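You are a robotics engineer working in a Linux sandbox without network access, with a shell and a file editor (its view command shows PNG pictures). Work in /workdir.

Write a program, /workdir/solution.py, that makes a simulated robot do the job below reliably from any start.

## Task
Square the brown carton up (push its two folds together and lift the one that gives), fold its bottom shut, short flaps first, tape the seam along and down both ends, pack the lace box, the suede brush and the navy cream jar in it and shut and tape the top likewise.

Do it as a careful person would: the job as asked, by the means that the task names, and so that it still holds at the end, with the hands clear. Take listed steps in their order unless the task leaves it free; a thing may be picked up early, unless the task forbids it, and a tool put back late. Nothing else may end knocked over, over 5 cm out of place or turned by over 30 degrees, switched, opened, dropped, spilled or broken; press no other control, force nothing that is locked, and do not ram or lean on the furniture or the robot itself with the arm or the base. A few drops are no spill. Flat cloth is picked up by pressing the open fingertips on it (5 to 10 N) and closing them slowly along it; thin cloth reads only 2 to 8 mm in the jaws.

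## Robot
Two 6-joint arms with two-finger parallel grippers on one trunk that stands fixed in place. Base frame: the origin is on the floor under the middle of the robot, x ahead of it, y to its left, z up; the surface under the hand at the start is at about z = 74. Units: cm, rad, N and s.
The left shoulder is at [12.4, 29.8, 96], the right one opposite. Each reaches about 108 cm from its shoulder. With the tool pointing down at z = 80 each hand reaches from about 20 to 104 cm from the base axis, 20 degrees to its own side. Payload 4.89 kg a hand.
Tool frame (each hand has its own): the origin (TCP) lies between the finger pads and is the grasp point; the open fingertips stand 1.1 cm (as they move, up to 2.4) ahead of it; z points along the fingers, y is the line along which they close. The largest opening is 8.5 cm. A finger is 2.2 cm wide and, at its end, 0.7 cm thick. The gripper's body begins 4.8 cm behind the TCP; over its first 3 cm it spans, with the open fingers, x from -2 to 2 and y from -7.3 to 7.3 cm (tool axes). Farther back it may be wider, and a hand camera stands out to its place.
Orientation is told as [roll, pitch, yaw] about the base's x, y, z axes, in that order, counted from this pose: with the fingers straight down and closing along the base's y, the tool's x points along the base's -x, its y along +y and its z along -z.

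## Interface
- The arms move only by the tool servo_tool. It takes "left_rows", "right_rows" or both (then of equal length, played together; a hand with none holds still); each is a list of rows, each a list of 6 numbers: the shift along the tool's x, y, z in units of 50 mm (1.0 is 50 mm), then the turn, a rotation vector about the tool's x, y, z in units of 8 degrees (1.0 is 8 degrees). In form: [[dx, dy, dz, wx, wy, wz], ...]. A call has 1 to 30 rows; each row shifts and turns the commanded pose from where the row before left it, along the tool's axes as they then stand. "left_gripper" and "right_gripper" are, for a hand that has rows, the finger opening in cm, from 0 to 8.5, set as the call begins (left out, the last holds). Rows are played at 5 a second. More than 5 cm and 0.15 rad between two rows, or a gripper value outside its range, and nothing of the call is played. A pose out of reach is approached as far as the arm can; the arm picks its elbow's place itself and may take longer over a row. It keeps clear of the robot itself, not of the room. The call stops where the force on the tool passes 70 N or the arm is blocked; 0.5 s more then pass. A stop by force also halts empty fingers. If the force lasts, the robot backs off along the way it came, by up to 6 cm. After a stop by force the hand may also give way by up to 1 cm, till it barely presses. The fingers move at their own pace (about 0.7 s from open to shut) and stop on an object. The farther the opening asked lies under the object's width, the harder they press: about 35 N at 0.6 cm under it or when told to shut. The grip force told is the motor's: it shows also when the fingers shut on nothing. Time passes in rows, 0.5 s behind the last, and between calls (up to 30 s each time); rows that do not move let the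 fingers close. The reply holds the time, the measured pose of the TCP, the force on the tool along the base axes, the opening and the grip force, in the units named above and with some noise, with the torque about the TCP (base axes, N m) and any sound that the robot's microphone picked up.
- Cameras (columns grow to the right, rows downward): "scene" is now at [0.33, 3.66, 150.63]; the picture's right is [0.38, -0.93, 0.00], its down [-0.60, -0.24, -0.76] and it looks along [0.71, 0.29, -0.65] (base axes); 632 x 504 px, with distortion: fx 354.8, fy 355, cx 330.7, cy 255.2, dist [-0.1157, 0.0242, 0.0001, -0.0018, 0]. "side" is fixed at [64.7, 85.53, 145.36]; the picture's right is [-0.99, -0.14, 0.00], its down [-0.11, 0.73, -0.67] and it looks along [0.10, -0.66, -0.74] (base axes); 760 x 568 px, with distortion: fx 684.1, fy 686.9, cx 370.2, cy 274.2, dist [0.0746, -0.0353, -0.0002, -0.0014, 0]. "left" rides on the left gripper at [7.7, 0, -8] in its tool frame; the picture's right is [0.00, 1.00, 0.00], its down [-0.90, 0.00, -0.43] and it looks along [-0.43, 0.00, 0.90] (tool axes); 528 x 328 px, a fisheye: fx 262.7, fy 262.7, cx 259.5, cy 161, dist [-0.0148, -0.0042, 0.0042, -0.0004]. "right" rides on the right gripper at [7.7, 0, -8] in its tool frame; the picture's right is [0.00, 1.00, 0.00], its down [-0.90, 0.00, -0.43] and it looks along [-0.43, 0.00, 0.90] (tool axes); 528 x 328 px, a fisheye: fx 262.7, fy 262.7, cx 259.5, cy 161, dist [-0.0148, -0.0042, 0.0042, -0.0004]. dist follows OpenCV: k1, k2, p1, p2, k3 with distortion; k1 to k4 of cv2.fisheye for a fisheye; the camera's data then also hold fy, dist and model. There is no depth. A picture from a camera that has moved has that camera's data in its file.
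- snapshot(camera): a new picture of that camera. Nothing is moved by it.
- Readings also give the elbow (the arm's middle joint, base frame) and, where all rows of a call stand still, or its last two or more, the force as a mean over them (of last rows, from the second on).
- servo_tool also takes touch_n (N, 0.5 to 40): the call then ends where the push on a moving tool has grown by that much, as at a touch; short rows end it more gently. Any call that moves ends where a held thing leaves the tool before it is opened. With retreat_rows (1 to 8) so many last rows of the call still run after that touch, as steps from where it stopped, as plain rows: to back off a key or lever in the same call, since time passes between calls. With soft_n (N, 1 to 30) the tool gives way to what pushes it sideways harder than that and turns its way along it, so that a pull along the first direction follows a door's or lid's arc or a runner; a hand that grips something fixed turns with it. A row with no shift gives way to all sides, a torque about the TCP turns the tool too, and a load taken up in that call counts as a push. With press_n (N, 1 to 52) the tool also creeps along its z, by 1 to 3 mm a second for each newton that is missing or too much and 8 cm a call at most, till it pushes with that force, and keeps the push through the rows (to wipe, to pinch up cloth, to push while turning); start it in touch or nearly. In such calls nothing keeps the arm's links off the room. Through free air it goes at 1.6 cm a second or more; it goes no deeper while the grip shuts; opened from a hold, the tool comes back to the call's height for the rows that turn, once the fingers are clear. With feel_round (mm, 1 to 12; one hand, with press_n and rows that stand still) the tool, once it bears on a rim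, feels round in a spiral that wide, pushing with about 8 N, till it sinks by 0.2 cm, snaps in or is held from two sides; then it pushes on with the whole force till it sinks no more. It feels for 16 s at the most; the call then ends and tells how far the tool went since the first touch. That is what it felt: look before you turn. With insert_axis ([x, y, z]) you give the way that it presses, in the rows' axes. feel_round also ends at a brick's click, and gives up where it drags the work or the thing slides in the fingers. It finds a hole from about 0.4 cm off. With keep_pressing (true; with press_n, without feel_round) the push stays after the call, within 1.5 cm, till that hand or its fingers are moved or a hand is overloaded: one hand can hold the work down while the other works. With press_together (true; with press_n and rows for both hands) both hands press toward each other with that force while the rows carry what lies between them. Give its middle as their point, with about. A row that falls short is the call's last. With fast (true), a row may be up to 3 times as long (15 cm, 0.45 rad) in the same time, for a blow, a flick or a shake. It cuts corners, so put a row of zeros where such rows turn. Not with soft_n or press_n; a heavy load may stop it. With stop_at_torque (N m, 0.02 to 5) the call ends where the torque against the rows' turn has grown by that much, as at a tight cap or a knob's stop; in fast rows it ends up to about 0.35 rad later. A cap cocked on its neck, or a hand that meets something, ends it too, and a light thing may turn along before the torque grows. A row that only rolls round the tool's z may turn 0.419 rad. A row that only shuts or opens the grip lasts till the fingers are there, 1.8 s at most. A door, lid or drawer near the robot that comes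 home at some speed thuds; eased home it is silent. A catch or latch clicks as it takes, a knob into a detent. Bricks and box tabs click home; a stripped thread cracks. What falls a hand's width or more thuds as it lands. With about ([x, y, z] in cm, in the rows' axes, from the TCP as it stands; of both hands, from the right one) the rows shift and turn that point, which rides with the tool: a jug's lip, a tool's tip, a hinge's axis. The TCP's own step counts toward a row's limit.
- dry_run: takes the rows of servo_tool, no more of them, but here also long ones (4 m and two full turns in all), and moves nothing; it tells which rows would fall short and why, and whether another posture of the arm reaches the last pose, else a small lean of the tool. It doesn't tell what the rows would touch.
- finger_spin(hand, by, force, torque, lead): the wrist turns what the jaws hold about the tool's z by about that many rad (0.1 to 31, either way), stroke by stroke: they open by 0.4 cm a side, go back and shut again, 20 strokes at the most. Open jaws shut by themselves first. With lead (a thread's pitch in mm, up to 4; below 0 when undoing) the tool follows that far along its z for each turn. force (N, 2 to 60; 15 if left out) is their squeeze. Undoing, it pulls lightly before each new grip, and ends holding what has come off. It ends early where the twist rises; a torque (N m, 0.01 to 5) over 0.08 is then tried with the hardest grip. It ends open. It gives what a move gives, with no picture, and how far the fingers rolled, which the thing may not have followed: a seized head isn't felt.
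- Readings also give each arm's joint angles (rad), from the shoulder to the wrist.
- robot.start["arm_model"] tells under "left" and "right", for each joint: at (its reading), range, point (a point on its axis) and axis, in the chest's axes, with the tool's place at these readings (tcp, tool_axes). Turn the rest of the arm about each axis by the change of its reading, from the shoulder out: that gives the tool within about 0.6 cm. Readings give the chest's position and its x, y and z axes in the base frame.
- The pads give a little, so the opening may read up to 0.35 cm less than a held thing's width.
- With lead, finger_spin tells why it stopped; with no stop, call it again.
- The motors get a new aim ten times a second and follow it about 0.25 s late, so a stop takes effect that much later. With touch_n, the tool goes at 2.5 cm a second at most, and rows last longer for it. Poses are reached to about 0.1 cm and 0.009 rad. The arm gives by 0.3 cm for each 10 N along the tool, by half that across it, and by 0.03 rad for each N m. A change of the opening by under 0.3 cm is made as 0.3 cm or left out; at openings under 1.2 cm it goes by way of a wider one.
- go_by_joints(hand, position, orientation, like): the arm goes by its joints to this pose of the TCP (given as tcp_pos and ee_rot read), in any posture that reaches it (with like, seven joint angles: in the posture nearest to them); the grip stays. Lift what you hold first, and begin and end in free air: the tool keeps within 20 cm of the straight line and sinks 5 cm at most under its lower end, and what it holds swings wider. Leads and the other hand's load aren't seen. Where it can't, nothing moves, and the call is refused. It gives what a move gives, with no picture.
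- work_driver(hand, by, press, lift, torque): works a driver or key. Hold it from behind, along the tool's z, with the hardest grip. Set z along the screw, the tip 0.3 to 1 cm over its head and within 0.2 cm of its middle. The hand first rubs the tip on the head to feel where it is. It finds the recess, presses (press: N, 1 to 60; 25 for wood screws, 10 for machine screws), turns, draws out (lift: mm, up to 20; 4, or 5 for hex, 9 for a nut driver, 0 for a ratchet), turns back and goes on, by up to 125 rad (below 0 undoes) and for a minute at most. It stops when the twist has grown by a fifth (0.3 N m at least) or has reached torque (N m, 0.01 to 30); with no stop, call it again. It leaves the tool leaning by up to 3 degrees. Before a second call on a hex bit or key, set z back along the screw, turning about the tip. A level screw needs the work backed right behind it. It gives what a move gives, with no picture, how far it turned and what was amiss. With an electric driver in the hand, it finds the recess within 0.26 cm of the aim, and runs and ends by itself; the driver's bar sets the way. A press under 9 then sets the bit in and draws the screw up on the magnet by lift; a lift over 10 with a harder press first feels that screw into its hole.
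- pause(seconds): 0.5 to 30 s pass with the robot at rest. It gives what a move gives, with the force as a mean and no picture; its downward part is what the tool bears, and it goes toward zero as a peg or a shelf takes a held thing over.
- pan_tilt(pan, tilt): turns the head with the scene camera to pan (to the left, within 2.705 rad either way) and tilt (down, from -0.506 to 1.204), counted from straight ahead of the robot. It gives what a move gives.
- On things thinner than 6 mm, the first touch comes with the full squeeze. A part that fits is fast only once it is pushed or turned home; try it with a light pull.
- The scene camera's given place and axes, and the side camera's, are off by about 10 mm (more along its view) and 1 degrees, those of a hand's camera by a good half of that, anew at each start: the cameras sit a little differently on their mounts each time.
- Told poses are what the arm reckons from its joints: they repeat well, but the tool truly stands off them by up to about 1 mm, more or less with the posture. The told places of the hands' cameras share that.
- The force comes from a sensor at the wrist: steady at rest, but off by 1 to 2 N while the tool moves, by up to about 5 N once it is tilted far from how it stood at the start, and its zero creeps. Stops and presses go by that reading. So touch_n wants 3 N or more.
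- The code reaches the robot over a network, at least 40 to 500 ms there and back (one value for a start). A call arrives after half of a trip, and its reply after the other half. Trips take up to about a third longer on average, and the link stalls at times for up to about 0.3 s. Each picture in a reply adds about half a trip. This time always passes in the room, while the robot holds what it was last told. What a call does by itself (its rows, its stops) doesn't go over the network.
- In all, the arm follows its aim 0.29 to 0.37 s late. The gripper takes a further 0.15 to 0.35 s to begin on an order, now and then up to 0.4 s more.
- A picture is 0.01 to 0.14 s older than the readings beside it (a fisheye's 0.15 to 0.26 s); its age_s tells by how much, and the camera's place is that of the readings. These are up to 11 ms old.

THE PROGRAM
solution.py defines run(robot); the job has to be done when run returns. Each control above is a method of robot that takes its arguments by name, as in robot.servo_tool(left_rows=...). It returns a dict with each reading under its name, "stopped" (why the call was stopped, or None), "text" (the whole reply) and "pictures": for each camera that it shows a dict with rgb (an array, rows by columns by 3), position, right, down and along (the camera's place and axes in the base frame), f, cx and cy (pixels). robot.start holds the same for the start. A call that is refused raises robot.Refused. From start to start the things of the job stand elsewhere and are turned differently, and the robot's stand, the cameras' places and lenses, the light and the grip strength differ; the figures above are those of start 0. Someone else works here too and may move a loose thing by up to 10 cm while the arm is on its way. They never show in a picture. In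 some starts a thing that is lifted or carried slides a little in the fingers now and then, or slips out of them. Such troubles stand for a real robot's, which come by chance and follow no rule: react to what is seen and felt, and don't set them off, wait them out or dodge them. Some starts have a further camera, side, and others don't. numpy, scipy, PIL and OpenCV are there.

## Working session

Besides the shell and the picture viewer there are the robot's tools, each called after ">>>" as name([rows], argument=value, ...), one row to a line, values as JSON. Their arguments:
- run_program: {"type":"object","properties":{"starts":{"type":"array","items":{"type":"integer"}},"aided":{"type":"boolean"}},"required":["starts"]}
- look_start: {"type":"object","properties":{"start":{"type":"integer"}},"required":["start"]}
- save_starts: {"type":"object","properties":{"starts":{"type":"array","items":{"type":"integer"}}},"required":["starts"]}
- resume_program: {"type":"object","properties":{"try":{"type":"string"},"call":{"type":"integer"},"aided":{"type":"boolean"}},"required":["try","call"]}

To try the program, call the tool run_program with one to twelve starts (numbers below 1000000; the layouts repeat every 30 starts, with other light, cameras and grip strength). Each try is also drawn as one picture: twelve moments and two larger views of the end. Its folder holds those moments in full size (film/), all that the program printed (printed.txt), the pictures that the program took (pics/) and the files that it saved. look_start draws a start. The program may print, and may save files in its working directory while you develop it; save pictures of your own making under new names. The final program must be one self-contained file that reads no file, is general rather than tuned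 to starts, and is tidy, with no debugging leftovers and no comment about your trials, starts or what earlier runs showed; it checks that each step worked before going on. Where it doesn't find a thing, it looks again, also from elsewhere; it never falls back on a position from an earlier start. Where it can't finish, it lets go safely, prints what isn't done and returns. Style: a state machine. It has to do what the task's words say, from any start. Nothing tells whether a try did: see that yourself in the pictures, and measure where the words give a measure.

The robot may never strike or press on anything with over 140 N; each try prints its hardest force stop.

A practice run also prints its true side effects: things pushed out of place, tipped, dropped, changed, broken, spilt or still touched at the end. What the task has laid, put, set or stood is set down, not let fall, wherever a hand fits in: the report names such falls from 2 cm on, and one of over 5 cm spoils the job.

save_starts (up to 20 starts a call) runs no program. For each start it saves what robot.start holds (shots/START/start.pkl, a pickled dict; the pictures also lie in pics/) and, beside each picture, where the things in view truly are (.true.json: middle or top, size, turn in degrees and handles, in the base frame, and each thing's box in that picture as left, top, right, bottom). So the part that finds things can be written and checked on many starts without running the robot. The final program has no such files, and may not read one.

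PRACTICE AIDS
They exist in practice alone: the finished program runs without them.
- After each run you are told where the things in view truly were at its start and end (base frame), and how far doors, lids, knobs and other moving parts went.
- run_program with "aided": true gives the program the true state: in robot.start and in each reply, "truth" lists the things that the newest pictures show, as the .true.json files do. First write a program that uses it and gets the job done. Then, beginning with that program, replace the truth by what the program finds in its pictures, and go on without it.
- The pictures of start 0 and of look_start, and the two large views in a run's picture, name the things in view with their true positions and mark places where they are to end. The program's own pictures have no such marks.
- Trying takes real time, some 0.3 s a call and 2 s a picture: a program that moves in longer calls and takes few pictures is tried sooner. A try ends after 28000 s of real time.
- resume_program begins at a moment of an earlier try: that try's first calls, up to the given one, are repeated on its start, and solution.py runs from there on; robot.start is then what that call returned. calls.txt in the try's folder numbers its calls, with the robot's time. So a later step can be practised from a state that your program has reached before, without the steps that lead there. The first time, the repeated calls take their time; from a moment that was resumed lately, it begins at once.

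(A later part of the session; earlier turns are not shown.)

>>> run_program(starts=[0,3,4,6,8,9,10,13,20,22,27,28], aided=true)

```text
start 0: the program ran to its end; ended at 866 s after 323 calls; force stops 0; side effects: tape gun on the floor; picture: runs/068_start0/film.png
truly, at the start (base frame, cm): brown carton middle [82.3, 37.3, 74.2], turned -108.0 degrees; lace box middle [95.2, 12.1, 75.3], turned 95.0 degrees; brown carton inside top [78.1, 38.7, 82.8], turned -108.0 degrees; suede brush middle [81.3, 3.4, 76.0], turned -2.0 degrees; navy cream jar middle [65.3, 7.6, 76.1], turned 144.0 degrees; polishing cloth middle [81.1, -15.9, 76.1], its own corners [[75.2, -8.9, 74.2], [73.0, -18.5, 74.2], [88.2, -16.1, 74.2], [86.5, -4.6, 74.3]], 30% lying open; brown carton right bottom flap middle [67.5, 20.5, 74.5], turned to -0.0 degrees (shut 90.0, open 0.0); brown carton right wall middle [76.1, 17.8, 74.5], turned to 2.0 degrees (shut 90.0, open 0.0); brown carton front bottom flap middle [73.4, 40.2, 74.2], turned to 0.0 degrees (shut 90.0, open 0.0); brown carton left bottom flap middle [74.8, 43.4, 74.9], turned to 0.0 degrees (shut 90.0, open 0.0); brown carton back bottom flap middle [68.2, 24.0, 75.2], turned to 0.0 degrees (shut 90.0, open 0.0); brown carton back wall middle [77.2, 21.1, 75.2], turned to 178.0 degrees (shut 90.0, open 0.0); brown cream jar middle [67.4, -43.6, 76.9], turned 0.0 degrees; brown carton back top flap middle [86.1, 18.3, 75.2], turned to 0.0 degrees (shut 90.0, open 0.0); black cream jar middle [75.2, -43.6, 76.9], turned 0.0 degrees
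truly, at the end (base frame, cm): brown carton middle [61.3, 32.0, 87.6], turned -88.0 degrees; lace box middle [86.9, 15.2, 75.3], turned 99.0 degrees; brown carton inside top [70.0, 32.4, 92.1], turned -88.0 degrees; suede brush middle [81.3, 3.4, 76.0], turned -2.0 degrees; navy cream jar middle [65.8, 4.0, 76.1], turned 144.0 degrees; brown carton left bottom flap middle [69.8, 40.5, 91.7], turned to 98.6 degrees (shut 90.0, open 0.0); brown carton left wall middle [69.5, 44.8, 87.6], turned to 91.6 degrees (shut 90.0, open 0.0); brown carton front bottom flap middle [65.6, 32.2, 92.7], turned to 90.5 degrees (shut 90.0, open 0.0); brown carton back bottom flap middle [74.3, 33.0, 92.7], turned to 90.2 degrees (shut 90.0, open 0.0); brown carton left top flap middle [69.5, 44.8, 78.7], turned to 0.0 degrees (shut 90.0, open 0.0); brown carton front top flap middle [61.3, 32.0, 78.3], turned to 0.7 degrees (shut 90.0, open 0.0); brown cream jar middle [67.4, -43.6, 76.9], turned 0.0 degrees; brown carton right bottom flap middle [70.1, 24.7, 91.8], turned to 97.0 degrees (shut 90.0, open 0.0); brown carton back wall middle [78.6, 33.2, 87.6], turned to 88.4 degrees (shut 90.0, open 0.0); black cream jar middle [75.2, -43.6, 76.9], turned 0.0 degrees; shine brush middle [71.2, -51.3, 76.8], turned 0.0 degrees
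truly, parts that move: brown carton right bottom flap turns from 90 (shut) to 0 (open) degrees: -0 at the start, -0 to 164.3 on the way, 97 at the end; brown carton right wall turns from 90 (shut) to 0 (open) degrees: 2 at the start, 2 to 92.1 on the way, 91.6 at the end; brown carton front bottom flap turns from 90 (shut) to 0 (open) degrees: 0 at the start, -1.5 to 90.5 on the way, 90.5 at the end; brown carton left bottom flap turns from 90 (shut) to 0 (open) degrees: 0 at the start, 0 to 167.5 on the way, 98.6 at the end; brown carton back bottom flap turns from 90 (shut) to 0 (open) degrees: 0 at the start, -1.5 to 90.5 on the way, 90.2 at the end; brown carton back wall turns from 90 (shut) to 0 (open) degrees: 178 at the start, 45 to 178 on the way, 88.4 at the end; brown carton back top flap turns from 90 (shut) to 0 (open) degrees: 0 at the start, 0 to 3 on the way, 0.4 at the end; brown carton front top flap turns from 90 (shut) to 0 (open) degrees: 0 at the start, -1.8 to 0.8 on the way, 0.7 at the end

start 3: the program ran to its end; ended at 704 s after 241 calls; force stops 0; side effects: none; picture: runs/068_start3/film.png
truly, at the start (base frame, cm): brown carton middle [82.3, 36.0, 74.2], turned -90.0 degrees; lace box middle [94.8, -1.2, 75.4], turned 107.0 degrees; brown carton inside top [77.9, 36.0, 82.8], turned -90.0 degrees; suede brush middle [83.3, 1.3, 76.0], turned -2.0 degrees; navy cream jar middle [70.8, -0.4, 76.1], turned 89.0 degrees; brown carton left bottom flap middle [73.3, 39.5, 74.9], turned to 0.0 degrees (shut 90.0, open 0.0); brown carton front bottom flap middle [72.9, 36.0, 74.2], turned to 0.0 degrees (shut 90.0, open 0.0); brown carton left wall middle [82.3, 39.5, 74.9], turned to 2.0 degrees (shut 90.0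, open 0.0); brown carton back bottom flap middle [72.9, 19.0, 75.2], turned to 0.0 degrees (shut 90.0, open 0.0); brown carton right bottom flap middle [73.3, 15.5, 74.5], turned to -0.0 degrees (shut 90.0, open 0.0); red tape gun middle [87.2, 57.4, 76.9], turned 10.0 degrees; brown carton left top flap middle [91.3, 39.5, 74.9], turned to 0.0 degrees (shut 90.0, open 0.0); brown carton back wall middle [82.3, 19.0, 75.2], turned to 178.0 degrees (shut 90.0, open 0.0)
truly, at the end (base frame, cm): brown carton middle [63.2, 25.7, 87.6], turned -82.0 degrees; lace box middle [70.6, -2.0, 75.4], turned 180.0 degrees; brown carton inside top [71.8, 26.9, 92.1], turned -82.0 degrees; suede brush middle [83.3, 1.3, 76.0], turned -2.0 degrees; navy cream jar middle [90.3, 10.1, 76.1], turned 104.0 degrees; brown carton left wall middle [70.1, 38.8, 87.6], turned to 89.0 degrees (shut 90.0, open 0.0); brown carton left bottom flap middle [70.7, 34.6, 91.7], turned to 98.7 degrees (shut 90.0, open 0.0); brown carton front bottom flap middle [67.5, 26.3, 92.7], turned to 90.6 degrees (shut 90.0, open 0.0); brown carton left top flap middle [70.1, 38.8, 78.7], turned to 0.0 degrees (shut 90.0, open 0.0); brown carton back bottom flap middle [76.2, 27.2, 92.7], turned to 90.3 degrees (shut 90.0, open 0.0); brown carton front top flap middle [63.3, 25.7, 78.3], turned to 1.1 degrees (shut 90.0, open 0.0); brown cream jar middle [72.4, -48.6, 76.9], turned 0.0 degrees; brown carton right bottom flap middle [73.1, 18.9, 91.8], turned to 97.3 degrees (shut 90.0, open 0.0)
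truly, parts that move: brown carton left bottom flap turns from 90 (shut) to 0 (open) degrees: 0 at the start, 0 to 167.2 on the way, 98.7 at the end; brown carton front bottom flap turns from 90 (shut) to 0 (open) degrees: 0 at the start, -1.5 to 90.6 on the way, 90.6 at the end; brown carton left wall turns from 90 (shut) to 0 (open) degrees: 2 at the start, 2 to 135 on the way, 89 at the end; brown carton back bottom flap turns from 90 (shut) to 0 (open) degrees: 0 at the start, -1.5 to 90.6 on the way, 90.3 at the end; brown carton right bottom flap turns from 90 (shut) to 0 (open) degrees: -0 at the start, -0 to 163.9 on the way, 97.3 at the end; brown carton left top flap turns from 90 (shut) to 0 (open) degrees: 0 at the start, 0 to 0 on the way, 0 at the end; brown carton back wall turns from 90 (shut) to 0 (open) degrees: 178 at the start, 45 to 178 on the way, 91 at the end; brown carton back top flap turns from 90 (shut) to 0 (open) degrees: 0 at the start, -0.2 to 3.6 on the way, 1 at the end

start 4: the program ran to its end; ended at 602 s after 237 calls; force stops 0; side effects: none; picture: runs/068_start4/film.png
truly, at the start (base frame, cm): lace box middle [99.0, 9.0, 75.3], turned -53.0 degrees; brown carton inside top [71.5, 32.5, 82.8], turned -89.0 degrees; suede brush middle [82.1, 1.3, 76.0], turned -9.0 degrees; navy cream jar middle [69.9, -0.4, 76.1], turned 156.0 degrees; brown carton left bottom flap middle [66.9, 35.9, 74.9], turned to 0.0 degrees (shut 90.0, open 0.0); brown carton front bottom flap middle [66.6, 32.4, 74.2], turned to 0.0 degrees (shut 90.0, open 0.0); brown carton right bottom flap middle [67.4, 11.9, 74.5], turned to -0.0 degrees (shut 90.0, open 0.0); brown carton back bottom flap middle [66.9, 15.4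, 75.2], turned to 0.0 degrees (shut 90.0, open 0.0); brown carton right wall middle [76.4, 12.1, 74.5], turned to 2.0 degrees (shut 90.0, open 0.0); brown carton left wall middle [75.9, 36.1, 74.9], turned to 2.0 degrees (shut 90.0, open 0.0); brown carton back wall middle [76.3, 15.6, 75.2], turned to 178.0 degrees (shut 90.0, open 0.0)
truly, at the end (base frame, cm): brown carton middle [63.2, 25.5, 87.6], turned -87.0 degrees; lace box middle [90.3, 12.1, 75.3], turned -90.0 degrees; brown carton inside top [71.8, 26.0, 92.1], turned -87.0 degrees; suede brush middle [82.1, 1.3, 76.0], turned -9.0 degrees; navy cream jar middle [69.9, -0.4, 76.1], turned 156.0 degrees; brown carton left wall middle [71.2, 38.0, 87.6], turned to 88.7 degrees (shut 90.0, open 0.0); brown carton left bottom flap middle [71.3, 33.7, 91.7], turned to 97.7 degrees (shut 90.0, open 0.0); brown carton front bottom flap middle [67.5, 25.8, 92.7], turned to 90.5 degrees (shut 90.0, open 0.0); brown carton left top flap middle [71.2, 38.0, 78.7], turned to 0.0 degrees (shut 90.0, open 0.0); brown carton front top flap middle [63.3, 25.5, 78.3], turned to 1.4 degrees (shut 90.0, open 0.0); brown carton back bottom flap middle [76.2, 25.9, 92.7], turned to 90.2 degrees (shut 90.0, open 0.0); brown cream jar middle [72.4, -48.6, 76.9], turned 0.0 degrees
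truly, parts that move: brown carton left bottom flap turns from 90 (shut) to 0 (open) degrees: 0 at the start, 0 to 167 on the way, 97.7 at the end; brown carton front bottom flap turns from 90 (shut) to 0 (open) degrees: 0 at the start, -1.5 to 90.6 on the way, 90.5 at the end; brown carton right bottom flap turns from 90 (shut) to 0 (open) degrees: -0 at the start, -0 to 161.8 on the way, 95.3 at the end; brown carton back bottom flap turns from 90 (shut) to 0 (open) degrees: 0 at the start, -1.5 to 90.6 on the way, 90.2 at the end; brown carton right wall turns from 90 (shut) to 0 (open) degrees: 2 at the start, 2 to 135 on the way, 88.7 at the end; brown carton left wall turns from 90 (shut) to 0 (open) degrees: 2 at the start, 2 to 135 on the way, 88.7 at the end; brown carton back wall turns from 90 (shut) to 0 (open) degrees: 178 at the start, 45 to 178 on the way, 91.3 at the end; brown carton back top flap turns from 90 (shut) to 0 (open) degrees: 0 at the start, 0 to 3.6 on the way, 1.4 at the end

start 6: the program ran to its end; ended at 838 s after 306 calls; force stops 0; side effects: tape gun on the floor; picture: runs/068_start6/film.png
truly, at the start (base frame, cm): brown carton middle [77.3, 36.0, 74.2], turned -90.0 degrees; lace box middle [93.6, 0.6, 75.4], turned 112.0 degrees; brown carton inside top [72.9, 36.0, 82.8], turned -90.0 degrees; suede brush middle [79.8, 2.4, 76.0], turned 34.0 degrees; navy cream jar middle [63.6, -1.4, 76.1], turned -18.0 degrees; brown carton left bottom flap middle [68.3, 39.5, 74.9], turned to 0.0 degrees (shut 90.0, open 0.0); brown carton front bottom flap middle [67.9, 36.0, 74.2], turned to 0.0 degrees (shut 90.0, open 0.0); brown carton left wall middle [77.3, 39.5, 74.9], turned to 2.0 degrees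 (shut 90.0, open 0.0); brown carton right bottom flap middle [68.3, 15.5, 74.5], turned to -0.0 degrees (shut 90.0, open 0.0); brown carton back bottom flap middle [67.9, 19.0, 75.2], turned to 0.0 degrees (shut 90.0, open 0.0); polishing cloth middle [81.1, -20.9, 76.1], its own corners [[75.2, -13.9, 74.2], [73.0, -23.5, 74.2], [88.2, -21.1, 74.2], [86.5, -9.6, 74.3]], 30% lying open
truly, at the end (base frame, cm): brown carton middle [58.1, 27.5, 87.6], turned -83.0 degrees; lace box middle [86.6, 14.0, 75.3], turned -180.0 degrees; brown carton inside top [66.7, 28.7, 92.1], turned -83.0 degrees; suede brush middle [74.9, -2.0, 76.0], turned 0.0 degrees; navy cream jar middle [83.9, 5.9, 76.1], turned -3.0 degrees; brown carton left wall middle [65.2, 40.4, 87.6], turned to 87.7 degrees (shut 90.0, open 0.0); brown carton left bottom flap middle [65.5, 36.2, 91.7], turned to 98.3 degrees (shut 90.0, open 0.0); brown carton front bottom flap middle [61.4, 28.0, 95.4], turned to 50.8 degrees (shut 90.0, open 0.0); brown carton left top flap middle [65.2, 40.4, 78.7], turned to 0.0 degrees (shut 90.0, open 0.0); brown carton back bottom flap middle [71.9, 28.7, 95.3], turned to 53.5 degrees (shut 90.0, open 0.0); brown carton front top flap middle [58.2, 27.6, 78.3], turned to 1.9 degrees (shut 90.0, open 0.0); brown cream jar middle [67.4, -48.6, 76.9], turned 0.0 degrees; brown carton right bottom flap middle [67.9, 20.5, 91.8], turned to 96.5 degrees (shut 90.0, open 0.0); brown carton back wall middle [75.4, 29.1, 87.6], turned to 92.3 degrees (shut 90.0, open 0.0); black cream jar middle [75.2, -48.6, 76.9], turned 0.0 degrees
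truly, parts that move: brown carton left bottom flap turns from 90 (shut) to 0 (open) degrees: 0 at the start, 0 to 167.8 on the way, 98.3 at the end; brown carton front bottom flap turns from 90 (shut) to 0 (open) degrees: 0 at the start, 0 to 86.3 on the way, 50.8 at the end; brown carton left wall turns from 90 (shut) to 0 (open) degrees: 2 at the start, 2 to 135 on the way, 87.7 at the end; brown carton right bottom flap turns from 90 (shut) to 0 (open) degrees: -0 at the start, -0 to 163.4 on the way, 96.5 at the end; brown carton back bottom flap turns from 90 (shut) to 0 (open) degrees: 0 at the start, 0 to 90.5 on the way, 53.5 at the end; brown carton back wall turns from 90 (shut) to 0 (open) degrees: 178 at the start, 45 to 178 on the way, 92.3 at the end; brown carton back top flap turns from 90 (shut) to 0 (open) degrees: 0 at the start, -0.2 to 2.8 on the way, 0.5 at the end; brown carton front top flap turns from 90 (shut) to 0 (open) degrees: 0 at the start, -1.7 to 1.9 on the way, 1.9 at the end

start 8: the program ran to its end; ended at 768 s after 295 calls; force stops 0; side effects: tape gun on the floor; picture: runs/068_start8/film.png
truly, at the start (base frame, cm): brown carton middle [82.3, 36.0, 74.2], turned -90.0 degrees; lace box middle [99.9, 2.7, 75.3], turned 168.0 degrees; brown carton inside top [77.9, 36.0, 82.8], turned -90.0 degrees; suede brush middle [80.0, 1.8, 76.0], turned -154.0 degrees; navy cream jar middle [70.7, -2.7, 76.2], turned 80.0 degrees; brown carton left bottom flap middle [73.3, 39.5, 74.9], turned to 0.0 degrees (shut 90.0, open 0.0); brown carton right bottom flap middle [73.3, 15.5, 74.5], turned to -0.0 degrees (shut 90.0, open 0.0); brown carton front bottom flap middle [72.9, 36.0, 74.2], turned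 to 0.0 degrees (shut 90.0, open 0.0); polishing cloth middle [86.1, -20.9, 76.1], its own corners [[80.2, -13.9, 74.2], [78.0, -23.5, 74.2], [93.2, -21.1, 74.2], [91.5, -9.6, 74.3]], 30% lying open; brown carton back bottom flap middle [72.9, 19.0, 75.2], turned to 0.0 degrees (shut 90.0, open 0.0); brown carton left wall middle [82.3, 39.5, 74.9], turned to 2.0 degrees (shut 90.0, open 0.0)
truly, at the end (base frame, cm): brown carton middle [62.6, 26.1, 87.6], turned -85.0 degrees; lace box middle [90.3, 10.1, 75.3], turned -120.0 degrees; brown carton inside top [71.2, 26.9, 92.1], turned -85.0 degrees; suede brush middle [81.5, 0.1, 76.0], turned -150.0 degrees; navy cream jar middle [70.7, -2.7, 76.2], turned 80.0 degrees; brown carton left wall middle [70.2, 38.7, 87.6], turned to 87.7 degrees (shut 90.0, open 0.0); brown carton left bottom flap middle [70.4, 34.4, 91.7], turned to 97.6 degrees (shut 90.0, open 0.0); brown carton front bottom flap middle [65.9, 26.4, 95.4], turned to 50.8 degrees (shut 90.0, open 0.0); brown carton left top flap middle [70.2, 38.6, 78.6], turned to 0.2 degrees (shut 90.0, open 0.0); brown carton back bottom flap middle [76.5, 26.7, 95.3], turned to 53.5 degrees (shut 90.0, open 0.0); brown carton front top flap middle [62.8, 26.1, 78.2], turned to 1.8 degrees (shut 90.0, open 0.0); brown cream jar middle [72.4, -48.6, 76.9], turned 0.0 degrees; brown carton right bottom flap middle [72.1, 18.7, 91.8], turned to 97.5 degrees (shut 90.0, open 0.0)
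truly, parts that move: brown carton left bottom flap turns from 90 (shut) to 0 (open) degrees: 0 at the start, 0 to 166.4 on the way, 97.6 at the end; brown carton right bottom flap turns from 90 (shut) to 0 (open) degrees: -0 at the start, -0 to 164.2 on the way, 97.5 at the end; brown carton front bottom flap turns from 90 (shut) to 0 (open) degrees: 0 at the start, -1.5 to 86.2 on the way, 50.8 at the end; brown carton back bottom flap turns from 90 (shut) to 0 (open) degrees: 0 at the start, -1.5 to 90.4 on the way, 53.5 at the end; brown carton left wall turns from 90 (shut) to 0 (open) degrees: 2 at the start, 2 to 135 on the way, 87.7 at the end; brown carton back wall turns from 90 (shut) to 0 (open) degrees: 178 at the start, 45 to 178 on the way, 92.3 at the end; brown carton back top flap turns from 90 (shut) to 0 (open) degrees: 0 at the start, 0 to 3.3 on the way, 0.6 at the end; brown carton front top flap turns from 90 (shut) to 0 (open) degrees: 0 at the start, -1.8 to 1.8 on the way, 1.8 at the end

start 9: the program ran to its end; ended at 704 s after 238 calls; force stops 0; side effects: none; picture: runs/068_start9/film.png
truly, at the start (base frame, cm): brown carton middle [86.7, 38.5, 74.2], turned -85.0 degrees; lace box middle [98.3, 6.7, 75.3], turned -159.0 degrees; brown carton inside top [82.3, 38.1, 82.8], turned -85.0 degrees; suede brush middle [86.1, 2.3, 76.0], turned -98.0 degrees; navy cream jar middle [73.9, 2.9, 76.1], turned 39.0 degrees; brown carton front bottom flap middle [77.4, 37.7, 74.2], turned to 0.0 degrees (shut 90.0, open 0.0); brown carton left bottom flap middle [77.5, 41.2, 74.9], turned to 0.0 degrees (shut 90.0, open 0.0); brown carton back bottom flap middle [78.8, 20.8, 75.2], turned to 0.0 degrees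 (shut 90.0, open 0.0)
truly, at the end (base frame, cm): brown carton middle [68.1, 20.1, 87.6], turned -85.0 degrees; lace box middle [93.9, 38.0, 75.3], turned 90.0 degrees; brown carton inside top [76.8, 20.9, 92.1], turned -85.0 degrees; suede brush middle [75.7, -6.1, 76.1], turned 30.0 degrees; navy cream jar middle [98.3, 25.8, 76.1], turned 161.0 degrees; brown carton left wall middle [75.7, 32.7, 87.6], turned to 87.7 degrees (shut 90.0, open 0.0); brown carton left bottom flap middle [75.9, 28.5, 91.7], turned to 98.0 degrees (shut 90.0, open 0.0); brown carton front bottom flap middle [71.5, 20.4, 95.4], turned to 52.1 degrees (shut 90.0, open 0.0); brown carton left top flap middle [75.7, 32.7, 78.7], turned to 0.0 degrees (shut 90.0, open 0.0)
truly, parts that move: brown carton front bottom flap turns from 90 (shut) to 0 (open) degrees: 0 at the start, -1.5 to 88.3 on the way, 52.1 at the end; brown carton left bottom flap turns from 90 (shut) to 0 (open) degrees: 0 at the start, 0 to 167.4 on the way, 98 at the end; brown carton back bottom flap turns from 90 (shut) to 0 (open) degrees: 0 at the start, -1.2 to 90.5 on the way, 53.5 at the end; brown carton right bottom flap turns from 90 (shut) to 0 (open) degrees: -0 at the start, -0 to 162.6 on the way, 95.1 at the end; brown carton back wall turns from 90 (shut) to 0 (open) degrees: 178 at the start, 45 to 178 on the way, 92.3 at the end; brown carton back top flap turns from 90 (shut) to 0 (open) degrees: 0 at the start, -0.1 to 3.4 on the way, 0.6 at the end; brown carton left wall turns from 90 (shut) to 0 (open) degrees: 2 at the start, 2 to 135 on the way, 87.7 at the end; brown carton front top flap turns from 90 (shut) to 0 (open) degrees: 0 at the start, -1.9 to 1.6 on the way, 1.6 at the end

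start 10: the program ran to its end; ended at 652 s after 250 calls; force stops 0; side effects: none; picture: runs/068_start10/film.png
truly, at the start (base frame, cm): brown carton middle [81.1, 35.4, 74.2], turned -105.0 degrees; lace box middle [93.4, 0.5, 75.4], turned 130.0 degrees; brown carton inside top [76.8, 36.6, 82.8], turned -105.0 degrees; suede brush middle [81.7, -1.8, 76.1], turned -157.0 degrees; navy cream jar middle [71.7, 2.8, 76.1], turned -104.0 degrees; brown carton left bottom flap middle [73.4, 41.2, 74.9], turned to 0.0 degrees (shut 90.0, open 0.0); brown carton front bottom flap middle [72.1, 37.9, 74.2], turned to 0.0 degrees (shut 90.0, open 0.0); polishing cloth middle [86.1, -20.9, 76.1], its own corners [[80.2, -13.9, 74.2], [78.0, -23.5, 74.2], [93.2, -21.1, 74.2], [91.5, -9.6, 74.3]], 30% lying open; brown carton right bottom flap middle [67.0, 18.0, 74.5], turned to -0.0 degrees (shut 90.0, open 0.0); brown carton right wall middle [75.6, 15.6, 74.5], turned to 2.0 degrees (shut 90.0, open 0.0); brown carton back bottom flap middle [67.5, 21.5, 75.2], turned to 0.0 degrees (shut 90.0, open 0.0); brown carton back wall middle [76.6, 19.0, 75.2], turned to 178.0 degrees (shut 90.0, open 0.0); brown carton left wall middle [82.0, 38.8, 74.9], turned to 2.0 degrees (shut 90.0, open 0.0)
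truly, at the end (base frame, cm): brown carton middle [63.3, 26.2, 87.6], turned -84.0 degrees; lace box middle [88.7, 10.1, 75.3], turned 90.0 degrees; brown carton inside top [71.9, 27.1, 92.1], turned -84.0 degrees; suede brush middle [81.7, -1.8, 76.1], turned -157.0 degrees; navy cream jar middle [70.8, 0.0, 76.1], turned -119.0 degrees; brown carton left wall middle [70.7, 39.0, 87.6], turned to 88.7 degrees (shut 90.0, open 0.0); brown carton left bottom flap middle [71.0, 34.7, 91.8], turned to 97.2 degrees (shut 90.0, open 0.0); brown carton front bottom flap middle [67.6, 26.6, 92.7], turned to 90.5 degrees (shut 90.0, open 0.0); brown carton left top flap middle [70.7, 39.0, 78.7], turned to 0.0 degrees (shut 90.0, open 0.0); brown carton back bottom flap middle [76.3, 27.2, 92.7], turned to 90.3 degrees (shut 90.0, open 0.0); brown carton front top flap middle [63.4, 26.2, 78.3], turned to 0.8 degrees (shut 90.0, open 0.0); brown cream jar middle [72.4, -48.6, 76.9], turned 0.0 degrees; brown carton right bottom flap middle [72.9, 19.0, 91.8], turned to 97.3 degrees (shut 90.0, open 0.0)
truly, parts that move: brown carton left bottom flap turns from 90 (shut) to 0 (open) degrees: 0 at the start, 0 to 165.8 on the way, 97.2 at the end; brown carton front bottom flap turns from 90 (shut) to 0 (open) degrees: 0 at the start, -1.5 to 90.6 on the way, 90.5 at the end; brown carton right bottom flap turns from 90 (shut) to 0 (open) degrees: -0 at the start, -0 to 164.8 on the way, 97.3 at the end; brown carton right wall turns from 90 (shut) to 0 (open) degrees: 2 at the start, 2 to 92.1 on the way, 88.7 at the end; brown carton back bottom flap turns from 90 (shut) to 0 (open) degrees: 0 at the start, -0.9 to 90.6 on the way, 90.3 at the end; brown carton back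 wall turns from 90 (shut) to 0 (open) degrees: 178 at the start, 45 to 178 on the way, 91.3 at the end; brown carton left wall turns from 90 (shut) to 0 (open) degrees: 2 at the start, 2 to 135 on the way, 88.7 at the end; brown carton back top flap turns from 90 (shut) to 0 (open) degrees: 0 at the start, -0.1 to 3.3 on the way, 1 at the end

start 13: the program ran to its end; ended at 608 s after 237 calls; force stops 0; side effects: none; picture: runs/068_start13/film.png
truly, at the start (base frame, cm): brown carton middle [72.3, 44.8, 74.2], turned -90.0 degrees; lace box middle [95.5, 10.6, 75.3], turned -173.0 degrees; brown carton inside top [67.8, 44.8, 82.8], turned -90.0 degrees; suede brush middle [85.9, 10.2, 76.1], turned -99.0 degrees; navy cream jar middle [65.9, 11.1, 76.1], turned -55.0 degrees; brown carton left bottom flap middle [63.3, 48.3, 74.9], turned to 0.0 degrees (shut 90.0, open 0.0); brown carton front bottom flap middle [62.9, 44.8, 74.2], turned to 0.0 degrees (shut 90.0, open 0.0); brown carton left wall middle [72.3, 48.3, 74.9], turned to 2.0 degrees (shut 90.0, open 0.0); brown carton left top flap middle [81.3, 48.3, 74.9], turned to 0.0 degrees (shut 90.0, open 0.0); polishing cloth middle [81.1, -10.9, 76.1], its own corners [[75.2, -3.9, 74.2], [73.0, -13.5, 74.2], [88.2, -11.1, 74.2], [86.5, 0.4, 74.3]], 30% lying open; brown carton back bottom flap middle [62.9, 27.8, 75.2], turned to 0.0 degrees (shut 90.0, open 0.0); brown carton front top flap middle [81.7, 44.8, 74.2], turned to 0.0 degrees (shut 90.0, open 0.0)
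truly, at the end (base frame, cm): brown carton middle [57.4, 31.2, 87.2], turned -86.0 degrees; lace box middle [86.8, 22.0, 75.3], turned 150.0 degrees; brown carton inside top [65.9, 31.8, 91.9], turned -86.0 degrees; suede brush middle [85.9, 10.2, 76.1], turned -99.0 degrees; navy cream jar middle [74.9, 8.0, 76.2], turned -25.0 degrees; brown carton left bottom flap middle [65.4, 39.6, 91.5], turned to 98.2 degrees (shut 90.0, open 0.0); brown carton left wall middle [65.3, 43.9, 87.4], turned to 89.8 degrees (shut 90.0, open 0.0); brown carton front bottom flap middle [61.5, 31.5, 92.4], turned to 90.6 degrees (shut 90.0, open 0.0); brown carton back bottom flap middle [70.3, 32.0, 92.6], turned to 90.5 degrees (shut 90.0, open 0.0); brown carton left top flap middle [65.5, 43.8, 78.4], turned to 0.9 degrees (shut 90.0, open 0.0); brown cream jar middle [67.4, -38.6, 76.9], turned 0.0 degrees; brown carton front top flap middle [57.6, 31.2, 77.8], turned to 0.4 degrees (shut 90.0, open 0.0); brown carton right bottom flap middle [66.4, 23.9, 91.6], turned to 97.4 degrees (shut 90.0, open 0.0); brown carton back wall middle [74.7, 32.3, 87.7], turned to 90.2 degrees (shut 90.0, open 0.0); shine brush middle [71.2, -46.3, 76.8], turned 0.0 degrees; black cream jar middle [75.2, -38.6, 76.9], turned 0.0 degrees
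truly, parts that move: brown carton left bottom flap turns from 90 (shut) to 0 (open) degrees: 0 at the start, 0 to 167.6 on the way, 98.2 at the end; brown carton front bottom flap turns from 90 (shut) to 0 (open) degrees: 0 at the start, -1.5 to 90.6 on the way, 90.6 at the end; brown carton left wall turns from 90 (shut) to 0 (open) degrees: 2 at the start, 2 to 135 on the way, 89.8 at the end; brown carton left top flap turns from 90 (shut) to 0 (open) degrees: 0 at the start, -0.1 to 1.8 on the way, 0.9 at the end; brown carton back bottom flap turns from 90 (shut) to 0 (open) degrees: 0 at the start, -1.5 to 90.7 on the way, 90.5 at the end; brown carton front top flap turns from 90 (shut) to 0 (open) degrees: 0 at the start, -1.9 to 1.4 on the way, 0.4 at the end; brown carton back wall turns from 90 (shut) to 0 (open) degrees: 178 at the start, 45 to 178 on the way, 90.2 at the end; brown carton back top flap turns from 90 (shut) to 0 (open) degrees: 0 at the start, -0.6 to 3.1 on the way, -0.6 at the end

start 20: the program ran to its end; ended at 651 s after 236 calls; force stops 0; side effects: none; picture: runs/068_start20/film.png
truly, at the start (base frame, cm): lace box middle [96.7, -1.6, 75.4], turned 122.0 degrees; brown carton inside top [85.7, 41.2, 82.8], turned -116.0 degrees; suede brush middle [87.9, -1.5, 76.1], turned -98.0 degrees; navy cream jar middle [78.2, 7.7, 76.1], turned -66.0 degrees; brown carton back bottom flap middle [73.8, 28.1, 75.2], turned to 0.0 degrees (shut 90.0, open 0.0); brown carton right bottom flap middle [72.6, 24.8, 74.5], turned to -0.0 degrees (shut 90.0, open 0.0); polishing cloth middle [86.1, -20.9, 76.1], its own corners [[80.2, -13.9, 74.2], [78.0, -23.5, 74.2], [93.2, -21.1, 74.2], [91.5, -9.6,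 74.3]], 30% lying open; brown carton front bottom flap middle [81.2, 43.4, 74.2], turned to 0.0 degrees (shut 90.0, open 0.0); brown carton left bottom flap middle [83.1, 46.3, 74.9], turned to 0.0 degrees (shut 90.0, open 0.0)
truly, at the end (base frame, cm): brown carton middle [66.4, 28.6, 87.6], turned -88.0 degrees; lace box middle [88.7, 5.9, 75.3], turned 89.0 degrees; brown carton inside top [75.0, 28.9, 92.1], turned -88.0 degrees; suede brush middle [70.7, -2.1, 76.1], turned -90.0 degrees; navy cream jar middle [79.7, 4.1, 76.1], turned 9.0 degrees; brown carton left bottom flap middle [74.8, 37.1, 91.7], turned to 98.2 degrees (shut 90.0, open 0.0); brown carton left wall middle [74.5, 41.4, 87.6], turned to 91.8 degrees (shut 90.0, open 0.0); brown carton front bottom flap middle [70.7, 28.7, 92.7], turned to 90.5 degrees (shut 90.0, open 0.0); brown carton left top flap middle [74.5, 41.4, 78.7], turned to 0.0 degrees (shut 90.0, open 0.0); brown carton front top flap middle [66.4, 28.6, 78.3], turned to 0.3 degrees (shut 90.0, open 0.0); brown carton back bottom flap middle [79.4, 29.7, 92.7], turned to 90.1 degrees (shut 90.0, open 0.0); brown cream jar middle [72.4, -48.6, 76.9], turned 0.0 degrees; brown carton right bottom flap middle [75.2, 21.3, 91.7], turned to 98.4 degrees (shut 90.0, open 0.0)
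truly, parts that move: brown carton back bottom flap turns from 90 (shut) to 0 (open) degrees: 0 at the start, 0 to 90.5 on the way, 90.1 at the end; brown carton right bottom flap turns from 90 (shut) to 0 (open) degrees: -0 at the start, -0 to 165 on the way, 98.4 at the end; brown carton front bottom flap turns from 90 (shut) to 0 (open) degrees: 0 at the start, 0 to 90.5 on the way, 90.5 at the end; brown carton left bottom flap turns from 90 (shut) to 0 (open) degrees: 0 at the start, 0 to 165.5 on the way, 98.2 at the end; brown carton right wall turns from 90 (shut) to 0 (open) degrees: 2 at the start, 2 to 135 on the way, 91.8 at the end; brown carton back wall turns from 90 (shut) to 0 (open) degrees: 178 at the start, 45 to 178 on the way, 88.2 at the end; brown carton right top flap turns from 90 (shut) to 0 (open) degrees: -0 at the start, -0 to -0 on the way, -0 at the end; brown carton back top flap turns from 90 (shut) to 0 (open) degrees: 0 at the start, 0 to 3.2 on the way, 0.7 at the end

start 22: the program ran to its end; ended at 894 s after 312 calls; force stops 0; side effects: tape gun on the floor; picture: runs/068_start22/film.png
truly, at the start (base frame, cm): brown carton middle [85.9, 34.9, 74.2], turned -104.0 degrees; lace box middle [78.3, 1.4, 75.3], turned 5.0 degrees; brown carton inside top [81.6, 36.0, 82.8], turned -104.0 degrees; suede brush middle [100.9, 5.3, 76.0], turned 84.0 degrees; navy cream jar middle [69.1, 3.4, 76.1], turned -155.0 degrees; polishing cloth middle [86.1, -20.9, 76.1], its own corners [[80.2, -13.9, 74.2], [78.0, -23.5, 74.2], [93.2, -21.1, 74.2], [91.5, -9.6, 74.3]], 30% lying open; brown carton left bottom flap middle [78.0, 40.6, 74.9], turned to 0.0 degrees (shut 90.0, open 0.0); brown carton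 front bottom flap middle [76.8, 37.3, 74.2], turned to 0.0 degrees (shut 90.0, open 0.0); brown carton right bottom flap middle [72.0, 17.3, 74.5], turned to -0.0 degrees (shut 90.0, open 0.0); brown carton right wall middle [80.7, 15.1, 74.5], turned to 2.0 degrees (shut 90.0, open 0.0); brown carton back bottom flap middle [72.5, 20.8, 75.2], turned to 0.0 degrees (shut 90.0, open 0.0); brown cream jar middle [72.4, -48.6, 76.9], turned 0.0 degrees; brown carton back wall middle [81.6, 18.5, 75.2], turned to 178.0 degrees (shut 90.0, open 0.0); black cream jar middle [80.2, -48.6, 76.9], turned 0.0 degrees; brown carton back top flap middle [90.7, 16.1, 75.2], turned to 0.0 degrees (shut 90.0, open 0.0); shiny stud middle [110.4, -20.2, 90.8], turned -90.0 degrees
truly, at the end (base frame, cm): brown carton middle [62.6, 25.4, 87.6], turned -83.0 degrees; lace box middle [78.3, 1.4, 75.3], turned 5.0 degrees; brown carton inside top [71.2, 26.5, 92.1], turned -83.0 degrees; suede brush middle [91.6, 14.0, 76.0], turned -180.0 degrees; navy cream jar middle [88.8, 4.0, 76.1], turned -155.0 degrees; brown carton left wall middle [69.8, 38.2, 87.6], turned to 87.7 degrees (shut 90.0, open 0.0); brown carton left bottom flap middle [70.1, 34.0, 91.7], turned to 98.6 degrees (shut 90.0, open 0.0); brown carton front bottom flap middle [66.0, 25.8, 95.4], turned to 51.5 degrees (shut 90.0, open 0.0); brown carton left top flap middle [69.8, 38.2, 78.7], turned to 0.0 degrees (shut 90.0, open 0.0); brown carton back bottom flap middle [76.5, 26.5, 95.3], turned to 53.5 degrees (shut 90.0, open 0.0); brown carton front top flap middle [62.7, 25.4, 78.3], turned to 1.8 degrees (shut 90.0, open 0.0); brown cream jar middle [72.4, -48.6, 76.9], turned 0.0 degrees; brown carton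 right bottom flap middle [72.4, 18.3, 91.8], turned to 97.1 degrees (shut 90.0, open 0.0)
truly, parts that move: brown carton left bottom flap turns from 90 (shut) to 0 (open) degrees: 0 at the start, 0 to 166.6 on the way, 98.6 at the end; brown carton front bottom flap turns from 90 (shut) to 0 (open) degrees: 0 at the start, -1.5 to 87.4 on the way, 51.5 at the end; brown carton right bottom flap turns from 90 (shut) to 0 (open) degrees: -0 at the start, -0 to 164.5 on the way, 97.1 at the end; brown carton right wall turns from 90 (shut) to 0 (open) degrees: 2 at the start, 2 to 92.1 on the way, 87.7 at the end; brown carton back bottom flap turns from 90 (shut) to 0 (open) degrees: 0 at the start, -1.5 to 90.5 on the way, 53.5 at the end; brown carton back wall turns from 90 (shut) to 0 (open) degrees: 178 at the start, 45 to 178 on the way, 92.3 at the end; brown carton back top flap turns from 90 (shut) to 0 (open) degrees: 0 at the start, -0.3 to 4 on the way, 0.6 at the end; brown carton left wall turns from 90 (shut) to 0 (open) degrees: 2 at the start, 2 to 135 on the way, 87.7 at the end

start 27: the program ran to its end; ended at 742 s after 282 calls; force stops 0; side effects: tape gun on the floor; picture: runs/068_start27/film.png
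truly, at the start (base frame, cm): brown carton middle [77.1, 35.2, 74.2], turned -76.0 degrees; lace box middle [94.5, -1.2, 75.3], turned -2.0 degrees; brown carton inside top [72.8, 34.1, 82.8], turned -76.0 degrees; suede brush middle [78.5, -0.6, 76.1], turned 33.0 degrees; navy cream jar middle [67.9, 1.6, 76.1], turned -92.0 degrees; brown carton left bottom flap middle [67.5, 36.4, 74.9], turned to 0.0 degrees (shut 90.0, open 0.0); polishing cloth middle [86.1, -20.9, 76.1], its own corners [[80.2, -13.9, 74.2], [78.0, -23.5, 74.2], [93.2, -21.1, 74.2], [91.5, -9.6, 74.3]], 30% lying open; brown carton front bottom flap middle [68.0, 32.9, 74.2], turned to 0.0 degrees (shut 90.0, open 0.0); brown carton right bottom flap middle [73.2, 13.1, 74.5], turned to -0.0 degrees (shut 90.0, open 0.0); brown carton left wall middle [76.3, 38.6, 74.9], turned to 2.0 degrees (shut 90.0, open 0.0); brown carton back bottom flap middle [72.0, 16.4, 75.2], turned to 0.0 degrees (shut 90.0, open 0.0); brown carton left top flap middle [85.0, 40.7, 74.9], turned to 0.0 degrees (shut 90.0, open 0.0); brown carton back wall middle [81.1, 18.7, 75.2], turned to 178.0 degrees (shut 90.0, open 0.0); brown carton front top flap middle [86.2, 37.4, 74.2], turned to 0.0 degrees (shut 90.0, open 0.0)
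truly, at the end (base frame, cm): brown carton middle [62.9, 25.8, 87.6], turned -84.0 degrees; lace box middle [88.7, 5.8, 75.3], turned -90.0 degrees; brown carton inside top [71.5, 26.6, 92.1], turned -84.0 degrees; suede brush middle [78.5, -0.6, 76.1], turned 33.0 degrees; navy cream jar middle [67.9, 1.6, 76.1], turned -92.0 degrees; brown carton left wall middle [70.3, 38.4, 87.6], turned to 87.7 degrees (shut 90.0, open 0.0); brown carton left bottom flap middle [70.6, 34.2, 91.8], turned to 97.4 degrees (shut 90.0, open 0.0); brown carton front bottom flap middle [66.2, 26.1, 95.4], turned to 51.2 degrees (shut 90.0, open 0.0); brown carton left top flap middle [70.3, 38.4, 78.7], turned to 0.0 degrees (shut 90.0, open 0.0); brown carton back bottom flap middle [76.8, 26.5, 95.3], turned to 53.5 degrees (shut 90.0, open 0.0); brown carton front top flap middle [63.0, 25.8, 78.3], turned to 2.0 degrees (shut 90.0, open 0.0); brown cream jar middle [72.4, -48.6, 76.9], turned 0.0 degrees; brown carton right bottom flap middle [72.5, 18.5, 91.8], turned to 96.8 degrees (shut 90.0, open 0.0)
truly, parts that move: brown carton left bottom flap turns from 90 (shut) to 0 (open) degrees: 0 at the start, 0 to 166 on the way, 97.4 at the end; brown carton front bottom flap turns from 90 (shut) to 0 (open) degrees: 0 at the start, -0.6 to 86.8 on the way, 51.2 at the end; brown carton right bottom flap turns from 90 (shut) to 0 (open) degrees: -0 at the start, -0 to 163.8 on the way, 96.8 at the end; brown carton left wall turns from 90 (shut) to 0 (open) degrees: 2 at the start, 2 to 135 on the way, 87.7 at the end; brown carton back bottom flap turns from 90 (shut) to 0 (open) degrees: 0 at the start, -0.2 to 90.4 on the way, 53.5 at the end; brown carton left top flap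 turns from 90 (shut) to 0 (open) degrees: 0 at the start, 0 to 0 on the way, 0 at the end; brown carton back wall turns from 90 (shut) to 0 (open) degrees: 178 at the start, 45 to 178 on the way, 92.3 at the end; brown carton front top flap turns from 90 (shut) to 0 (open) degrees: 0 at the start, -1.8 to 2 on the way, 2 at the end

start 28: the program ran to its end; ended at 735 s after 278 calls; force stops 0; side effects: none; picture: runs/068_start28/film.png
truly, at the start (base frame, cm): brown carton middle [79.7, 33.4, 74.2], turned -84.0 degrees; lace box middle [93.9, 1.7, 75.3], turned 22.0 degrees; brown carton inside top [75.2, 32.9, 82.8], turned -84.0 degrees; suede brush middle [81.3, -1.4, 76.1], turned -135.0 degrees; navy cream jar middle [71.4, 0.6, 76.1], turned 81.0 degrees; polishing cloth middle [81.1, -20.9, 76.1], its own corners [[75.2, -13.9, 74.2], [73.0, -23.5, 74.2], [88.2, -21.1, 74.2], [86.5, -9.6, 74.3]], 30% lying open; brown carton right bottom flap middle [72.8, 12.1, 74.5], turned to -0.0 degrees (shut 90.0, open 0.0); brown carton left bottom flap middle [70.4, 36.0, 74.9], turned to 0.0 degrees (shut 90.0, open 0.0); brown carton back bottom flap middle [72.0, 15.5, 75.2], turned to 0.0 degrees (shut 90.0, open 0.0); brown carton front bottom flap middle [70.3, 32.4, 74.2], turned to 0.0 degrees (shut 90.0, open 0.0); brown cream jar middle [67.4, -48.6, 76.9], turned 0.0 degrees; brown carton left wall middle [79.3, 36.9, 74.9], turned to 2.0 degrees (shut 90.0, open 0.0); black cream jar middle [75.2, -48.6, 76.9], turned 0.0 degrees; red tape gun middle [83.2, 58.2, 76.9], turned 11.0 degrees; shiny stud middle [105.4, -20.2, 90.8], turned -90.0 degrees; brown carton back wall middle [81.4, 16.5, 75.2], turned to 178.0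 degrees (shut 90.0, open 0.0)
truly, at the end (base frame, cm): brown carton middle [58.3, 28.3, 87.6], turned -87.0 degrees; lace box middle [86.8, 7.9, 75.3], turned -30.0 degrees; brown carton inside top [67.0, 28.7, 92.1], turned -87.0 degrees; suede brush middle [81.3, -1.4, 76.1], turned -135.0 degrees; navy cream jar middle [71.4, 0.6, 76.1], turned 81.0 degrees; brown carton left bottom flap middle [66.5, 36.3, 91.8], turned to 96.6 degrees (shut 90.0, open 0.0); brown carton left wall middle [66.4, 40.6, 87.6], turned to 87.9 degrees (shut 90.0, open 0.0); brown carton front bottom flap middle [62.6, 28.5, 92.7], turned to 90.4 degrees (shut 90.0, open 0.0); brown carton left top flap middle [66.4, 40.6, 78.7], turned to 0.0 degrees (shut 90.0, open 0.0); brown carton back bottom flap middle [71.3, 28.3, 92.7], turned to 90.2 degrees (shut 90.0, open 0.0); brown carton front top flap middle [58.4, 28.3, 78.3], turned to 1.7 degrees (shut 90.0, open 0.0); brown cream jar middle [67.4, -48.6, 76.9], turned 0.0 degrees; brown carton right bottom flap middle [67.5, 20.5, 91.8], turned to 97.0 degrees (shut 90.0, open 0.0); brown carton back wall middle [75.7, 28.5, 87.6], turned to 92.1 degrees (shut 90.0, open 0.0); black cream jar middle [75.2, -48.6, 76.9], turned 0.0 degrees
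truly, parts that move: brown carton right bottom flap turns from 90 (shut) to 0 (open) degrees: -0 at the start, -0 to 164.6 on the way, 97 at the end; brown carton left bottom flap turns from 90 (shut) to 0 (open) degrees: 0 at the start, 0 to 164.9 on the way, 96.6 at the end; brown carton back bottom flap turns from 90 (shut) to 0 (open) degrees: 0 at the start, -0.3 to 90.5 on the way, 90.2 at the end; brown carton front bottom flap turns from 90 (shut) to 0 (open) degrees: 0 at the start, -0.8 to 90.4 on the way, 90.4 at the end; brown carton left wall turns from 90 (shut) to 0 (open) degrees: 2 at the start, 2 to 135 on the way, 87.9 at the end; brown carton back wall turns from 90 (shut) to 0 (open) degrees: 178 at the start, 45 to 178 on the way, 92.1 at the end; brown carton back top flap turns from 90 (shut) to 0 (open) degrees: 0 at the start, -0.4 to 2.9 on the way, 0.9 at the end; brown carton front top flap turns from 90 (shut) to 0 (open) degrees: 0 at the start, -1.7 to 1.9 on the way, 1.7 at the end
```

```bash
cd /workdir; for r in runs/068_*; do echo "== $r: $(grep -v '^\[' $r/log.txt | cut -c1-120 | uniq -c | sed 's/^ *1 //;s/^ *//' | tr '\n' '|' | cut -c1-600)"; grep -o "slide_gun\|swing_gun\|carry_gun\|topple_gun\|pull:" $r/trace.txt | uniq | tr '\n' ' '; echo; done
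```

```text
== runs/068_start0: DROP 180 row 303 (70.1,62.8,114.7) o 0.0 []|return_gun: the tape gun has slipped out of the fingers|7 return_gun: the tape gun is not found|Not done: fold the bottom shut, tape the bottom, pack the lace box, pack the suede brush, pack the navy cream jar, fold |
pull: 
== runs/068_start10: DROP 131 row 22 (79.4,56.5,103.5) o 0.0 [([92.4, 64.6, 76.7], -57.0, 175)]|tape: the tape gun has slipped out of the fingers|gun (92.8,64.0,303.7) -1|gun (90.0,61.3,4.3) -1|gun (92.2,61.2,3.4) 1|
slide_gun swing_gun 
== runs/068_start13: DROP 131 row 23 (71.8,67.4,110.0) o 0.0 [([78.4, 65.6, 76.9], -18.0, 0)]|tape: the tape gun has slipped out of the fingers|gun (78.4,65.5,341.4) 1|gun (85.5,69.7,-2.7) 1|
slide_gun 
== runs/068_start20: DROP 209 row 322 (82.6,59.1,77.5) o 2.2 [([90.9, 61.2, 76.9], 2.0, 0)]|return_gun: the tape gun has slipped out of the fingers|gun (89.8,56.9,13.0) 1|gun (91.2,61.2,2.4) 1|
slide_gun 
== runs/068_start22: DROP 148 row 15 (78.9,60.3,100.6) o 0.0 []|tape: the tape gun has slipped out of the fingers|8 return_gun: the tape gun is not found|Not done: fold the bottom shut, tape the bottom, pack the lace box, pack the suede brush, pack the navy cream jar, fold |
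pull: 
== runs/068_start27: DROP 119 row 27 (79.4,59.8,112.5) o 0.0 []|tape: the tape gun has slipped out of the fingers|8 return_gun: the tape gun is not found|Not done: fold the bottom shut, tape the bottom, pack the lace box, pack the suede brush, pack the navy cream jar, fold |

== runs/068_start28: DROP 119 row 43 (74.6,59.2,117.1) o 0.0 []|tape: the tape gun has slipped out of the fingers|gun (93.5,57.5,145.3) 1|gun (83.3,57.3,145.4) 1|gun (83.4,57.9,81.2) 1|return_gun: the tape gun has slipped out of the fingers|gun (80.8,64.3,2.4) 1|gun (80.1,54.7,333.0) 1|gun (83.5,58.4,10.5) 1|
pull: slide_gun swing_gun pull: slide_gun 
== runs/068_start3: DROP 133 row 13 (79.2,57.5,95.2) o 0.0 [([85.6, 49.7, 76.9], 18.0, 0)]|tape: the tape gun has slipped out of the fingers|gun (85.7,49.6,17.6) 1|gun (86.8,55.4,17.3) 1|
pull: 
== runs/068_start4: DROP 123 row 13 (86.4,58.2,93.5) o 0.0 []|tape: the tape gun has slipped out of the fingers|gun (100.2,54.1,25.4) 1|gun (94.1,59.3,11.0) 1|
slide_gun 
== runs/068_start6: DROP 143 row 31 (74.6,63.5,112.4) o 0.0 []|tape: the tape gun has slipped out of the fingers|8 return_gun: the tape gun is not found|Not done: fold the bottom shut, tape the bottom, pack the lace box, pack the suede brush, pack the navy cream jar, fold |

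== runs/068_start8: DROP 132 row 43 (79.9,57.7,115.6) o 0.0 []|tape: the tape gun has slipped out of the fingers|8 return_gun: the tape gun is not found|Not done: fold the bottom shut, tape the bottom, pack the lace box, pack the suede brush, pack the navy cream jar, fold |

== runs/068_start9: gather: the navy cream jar is not in the fingers|DROP 165 row 31 (86.5,54.8,119.3) o 0.0 []|tape: the tape gun has slipped out of the fingers|gun (102.6,67.7,262.6) 1|gun (100.4,64.1,262.5) 1|gun (100.0,63.2,262.6) 1|gun (98.4,60.8,262.7) 1|return_gun: there is no way to bring the tape gun back|gun (98.4,60.8,262.7) 1|return_gun: there is no way to bring the tape gun back|gun (98.3,60.8,262.7) 1|return_gun: there is no way to bring the tape gun back|gun (98.4,60.8,262.7) 1|return_gun: there is no way to bring the tape gun back|gun (98.4,60.8,262.7) 1|return_gun: there is no way to bring the ta
pull: 
```

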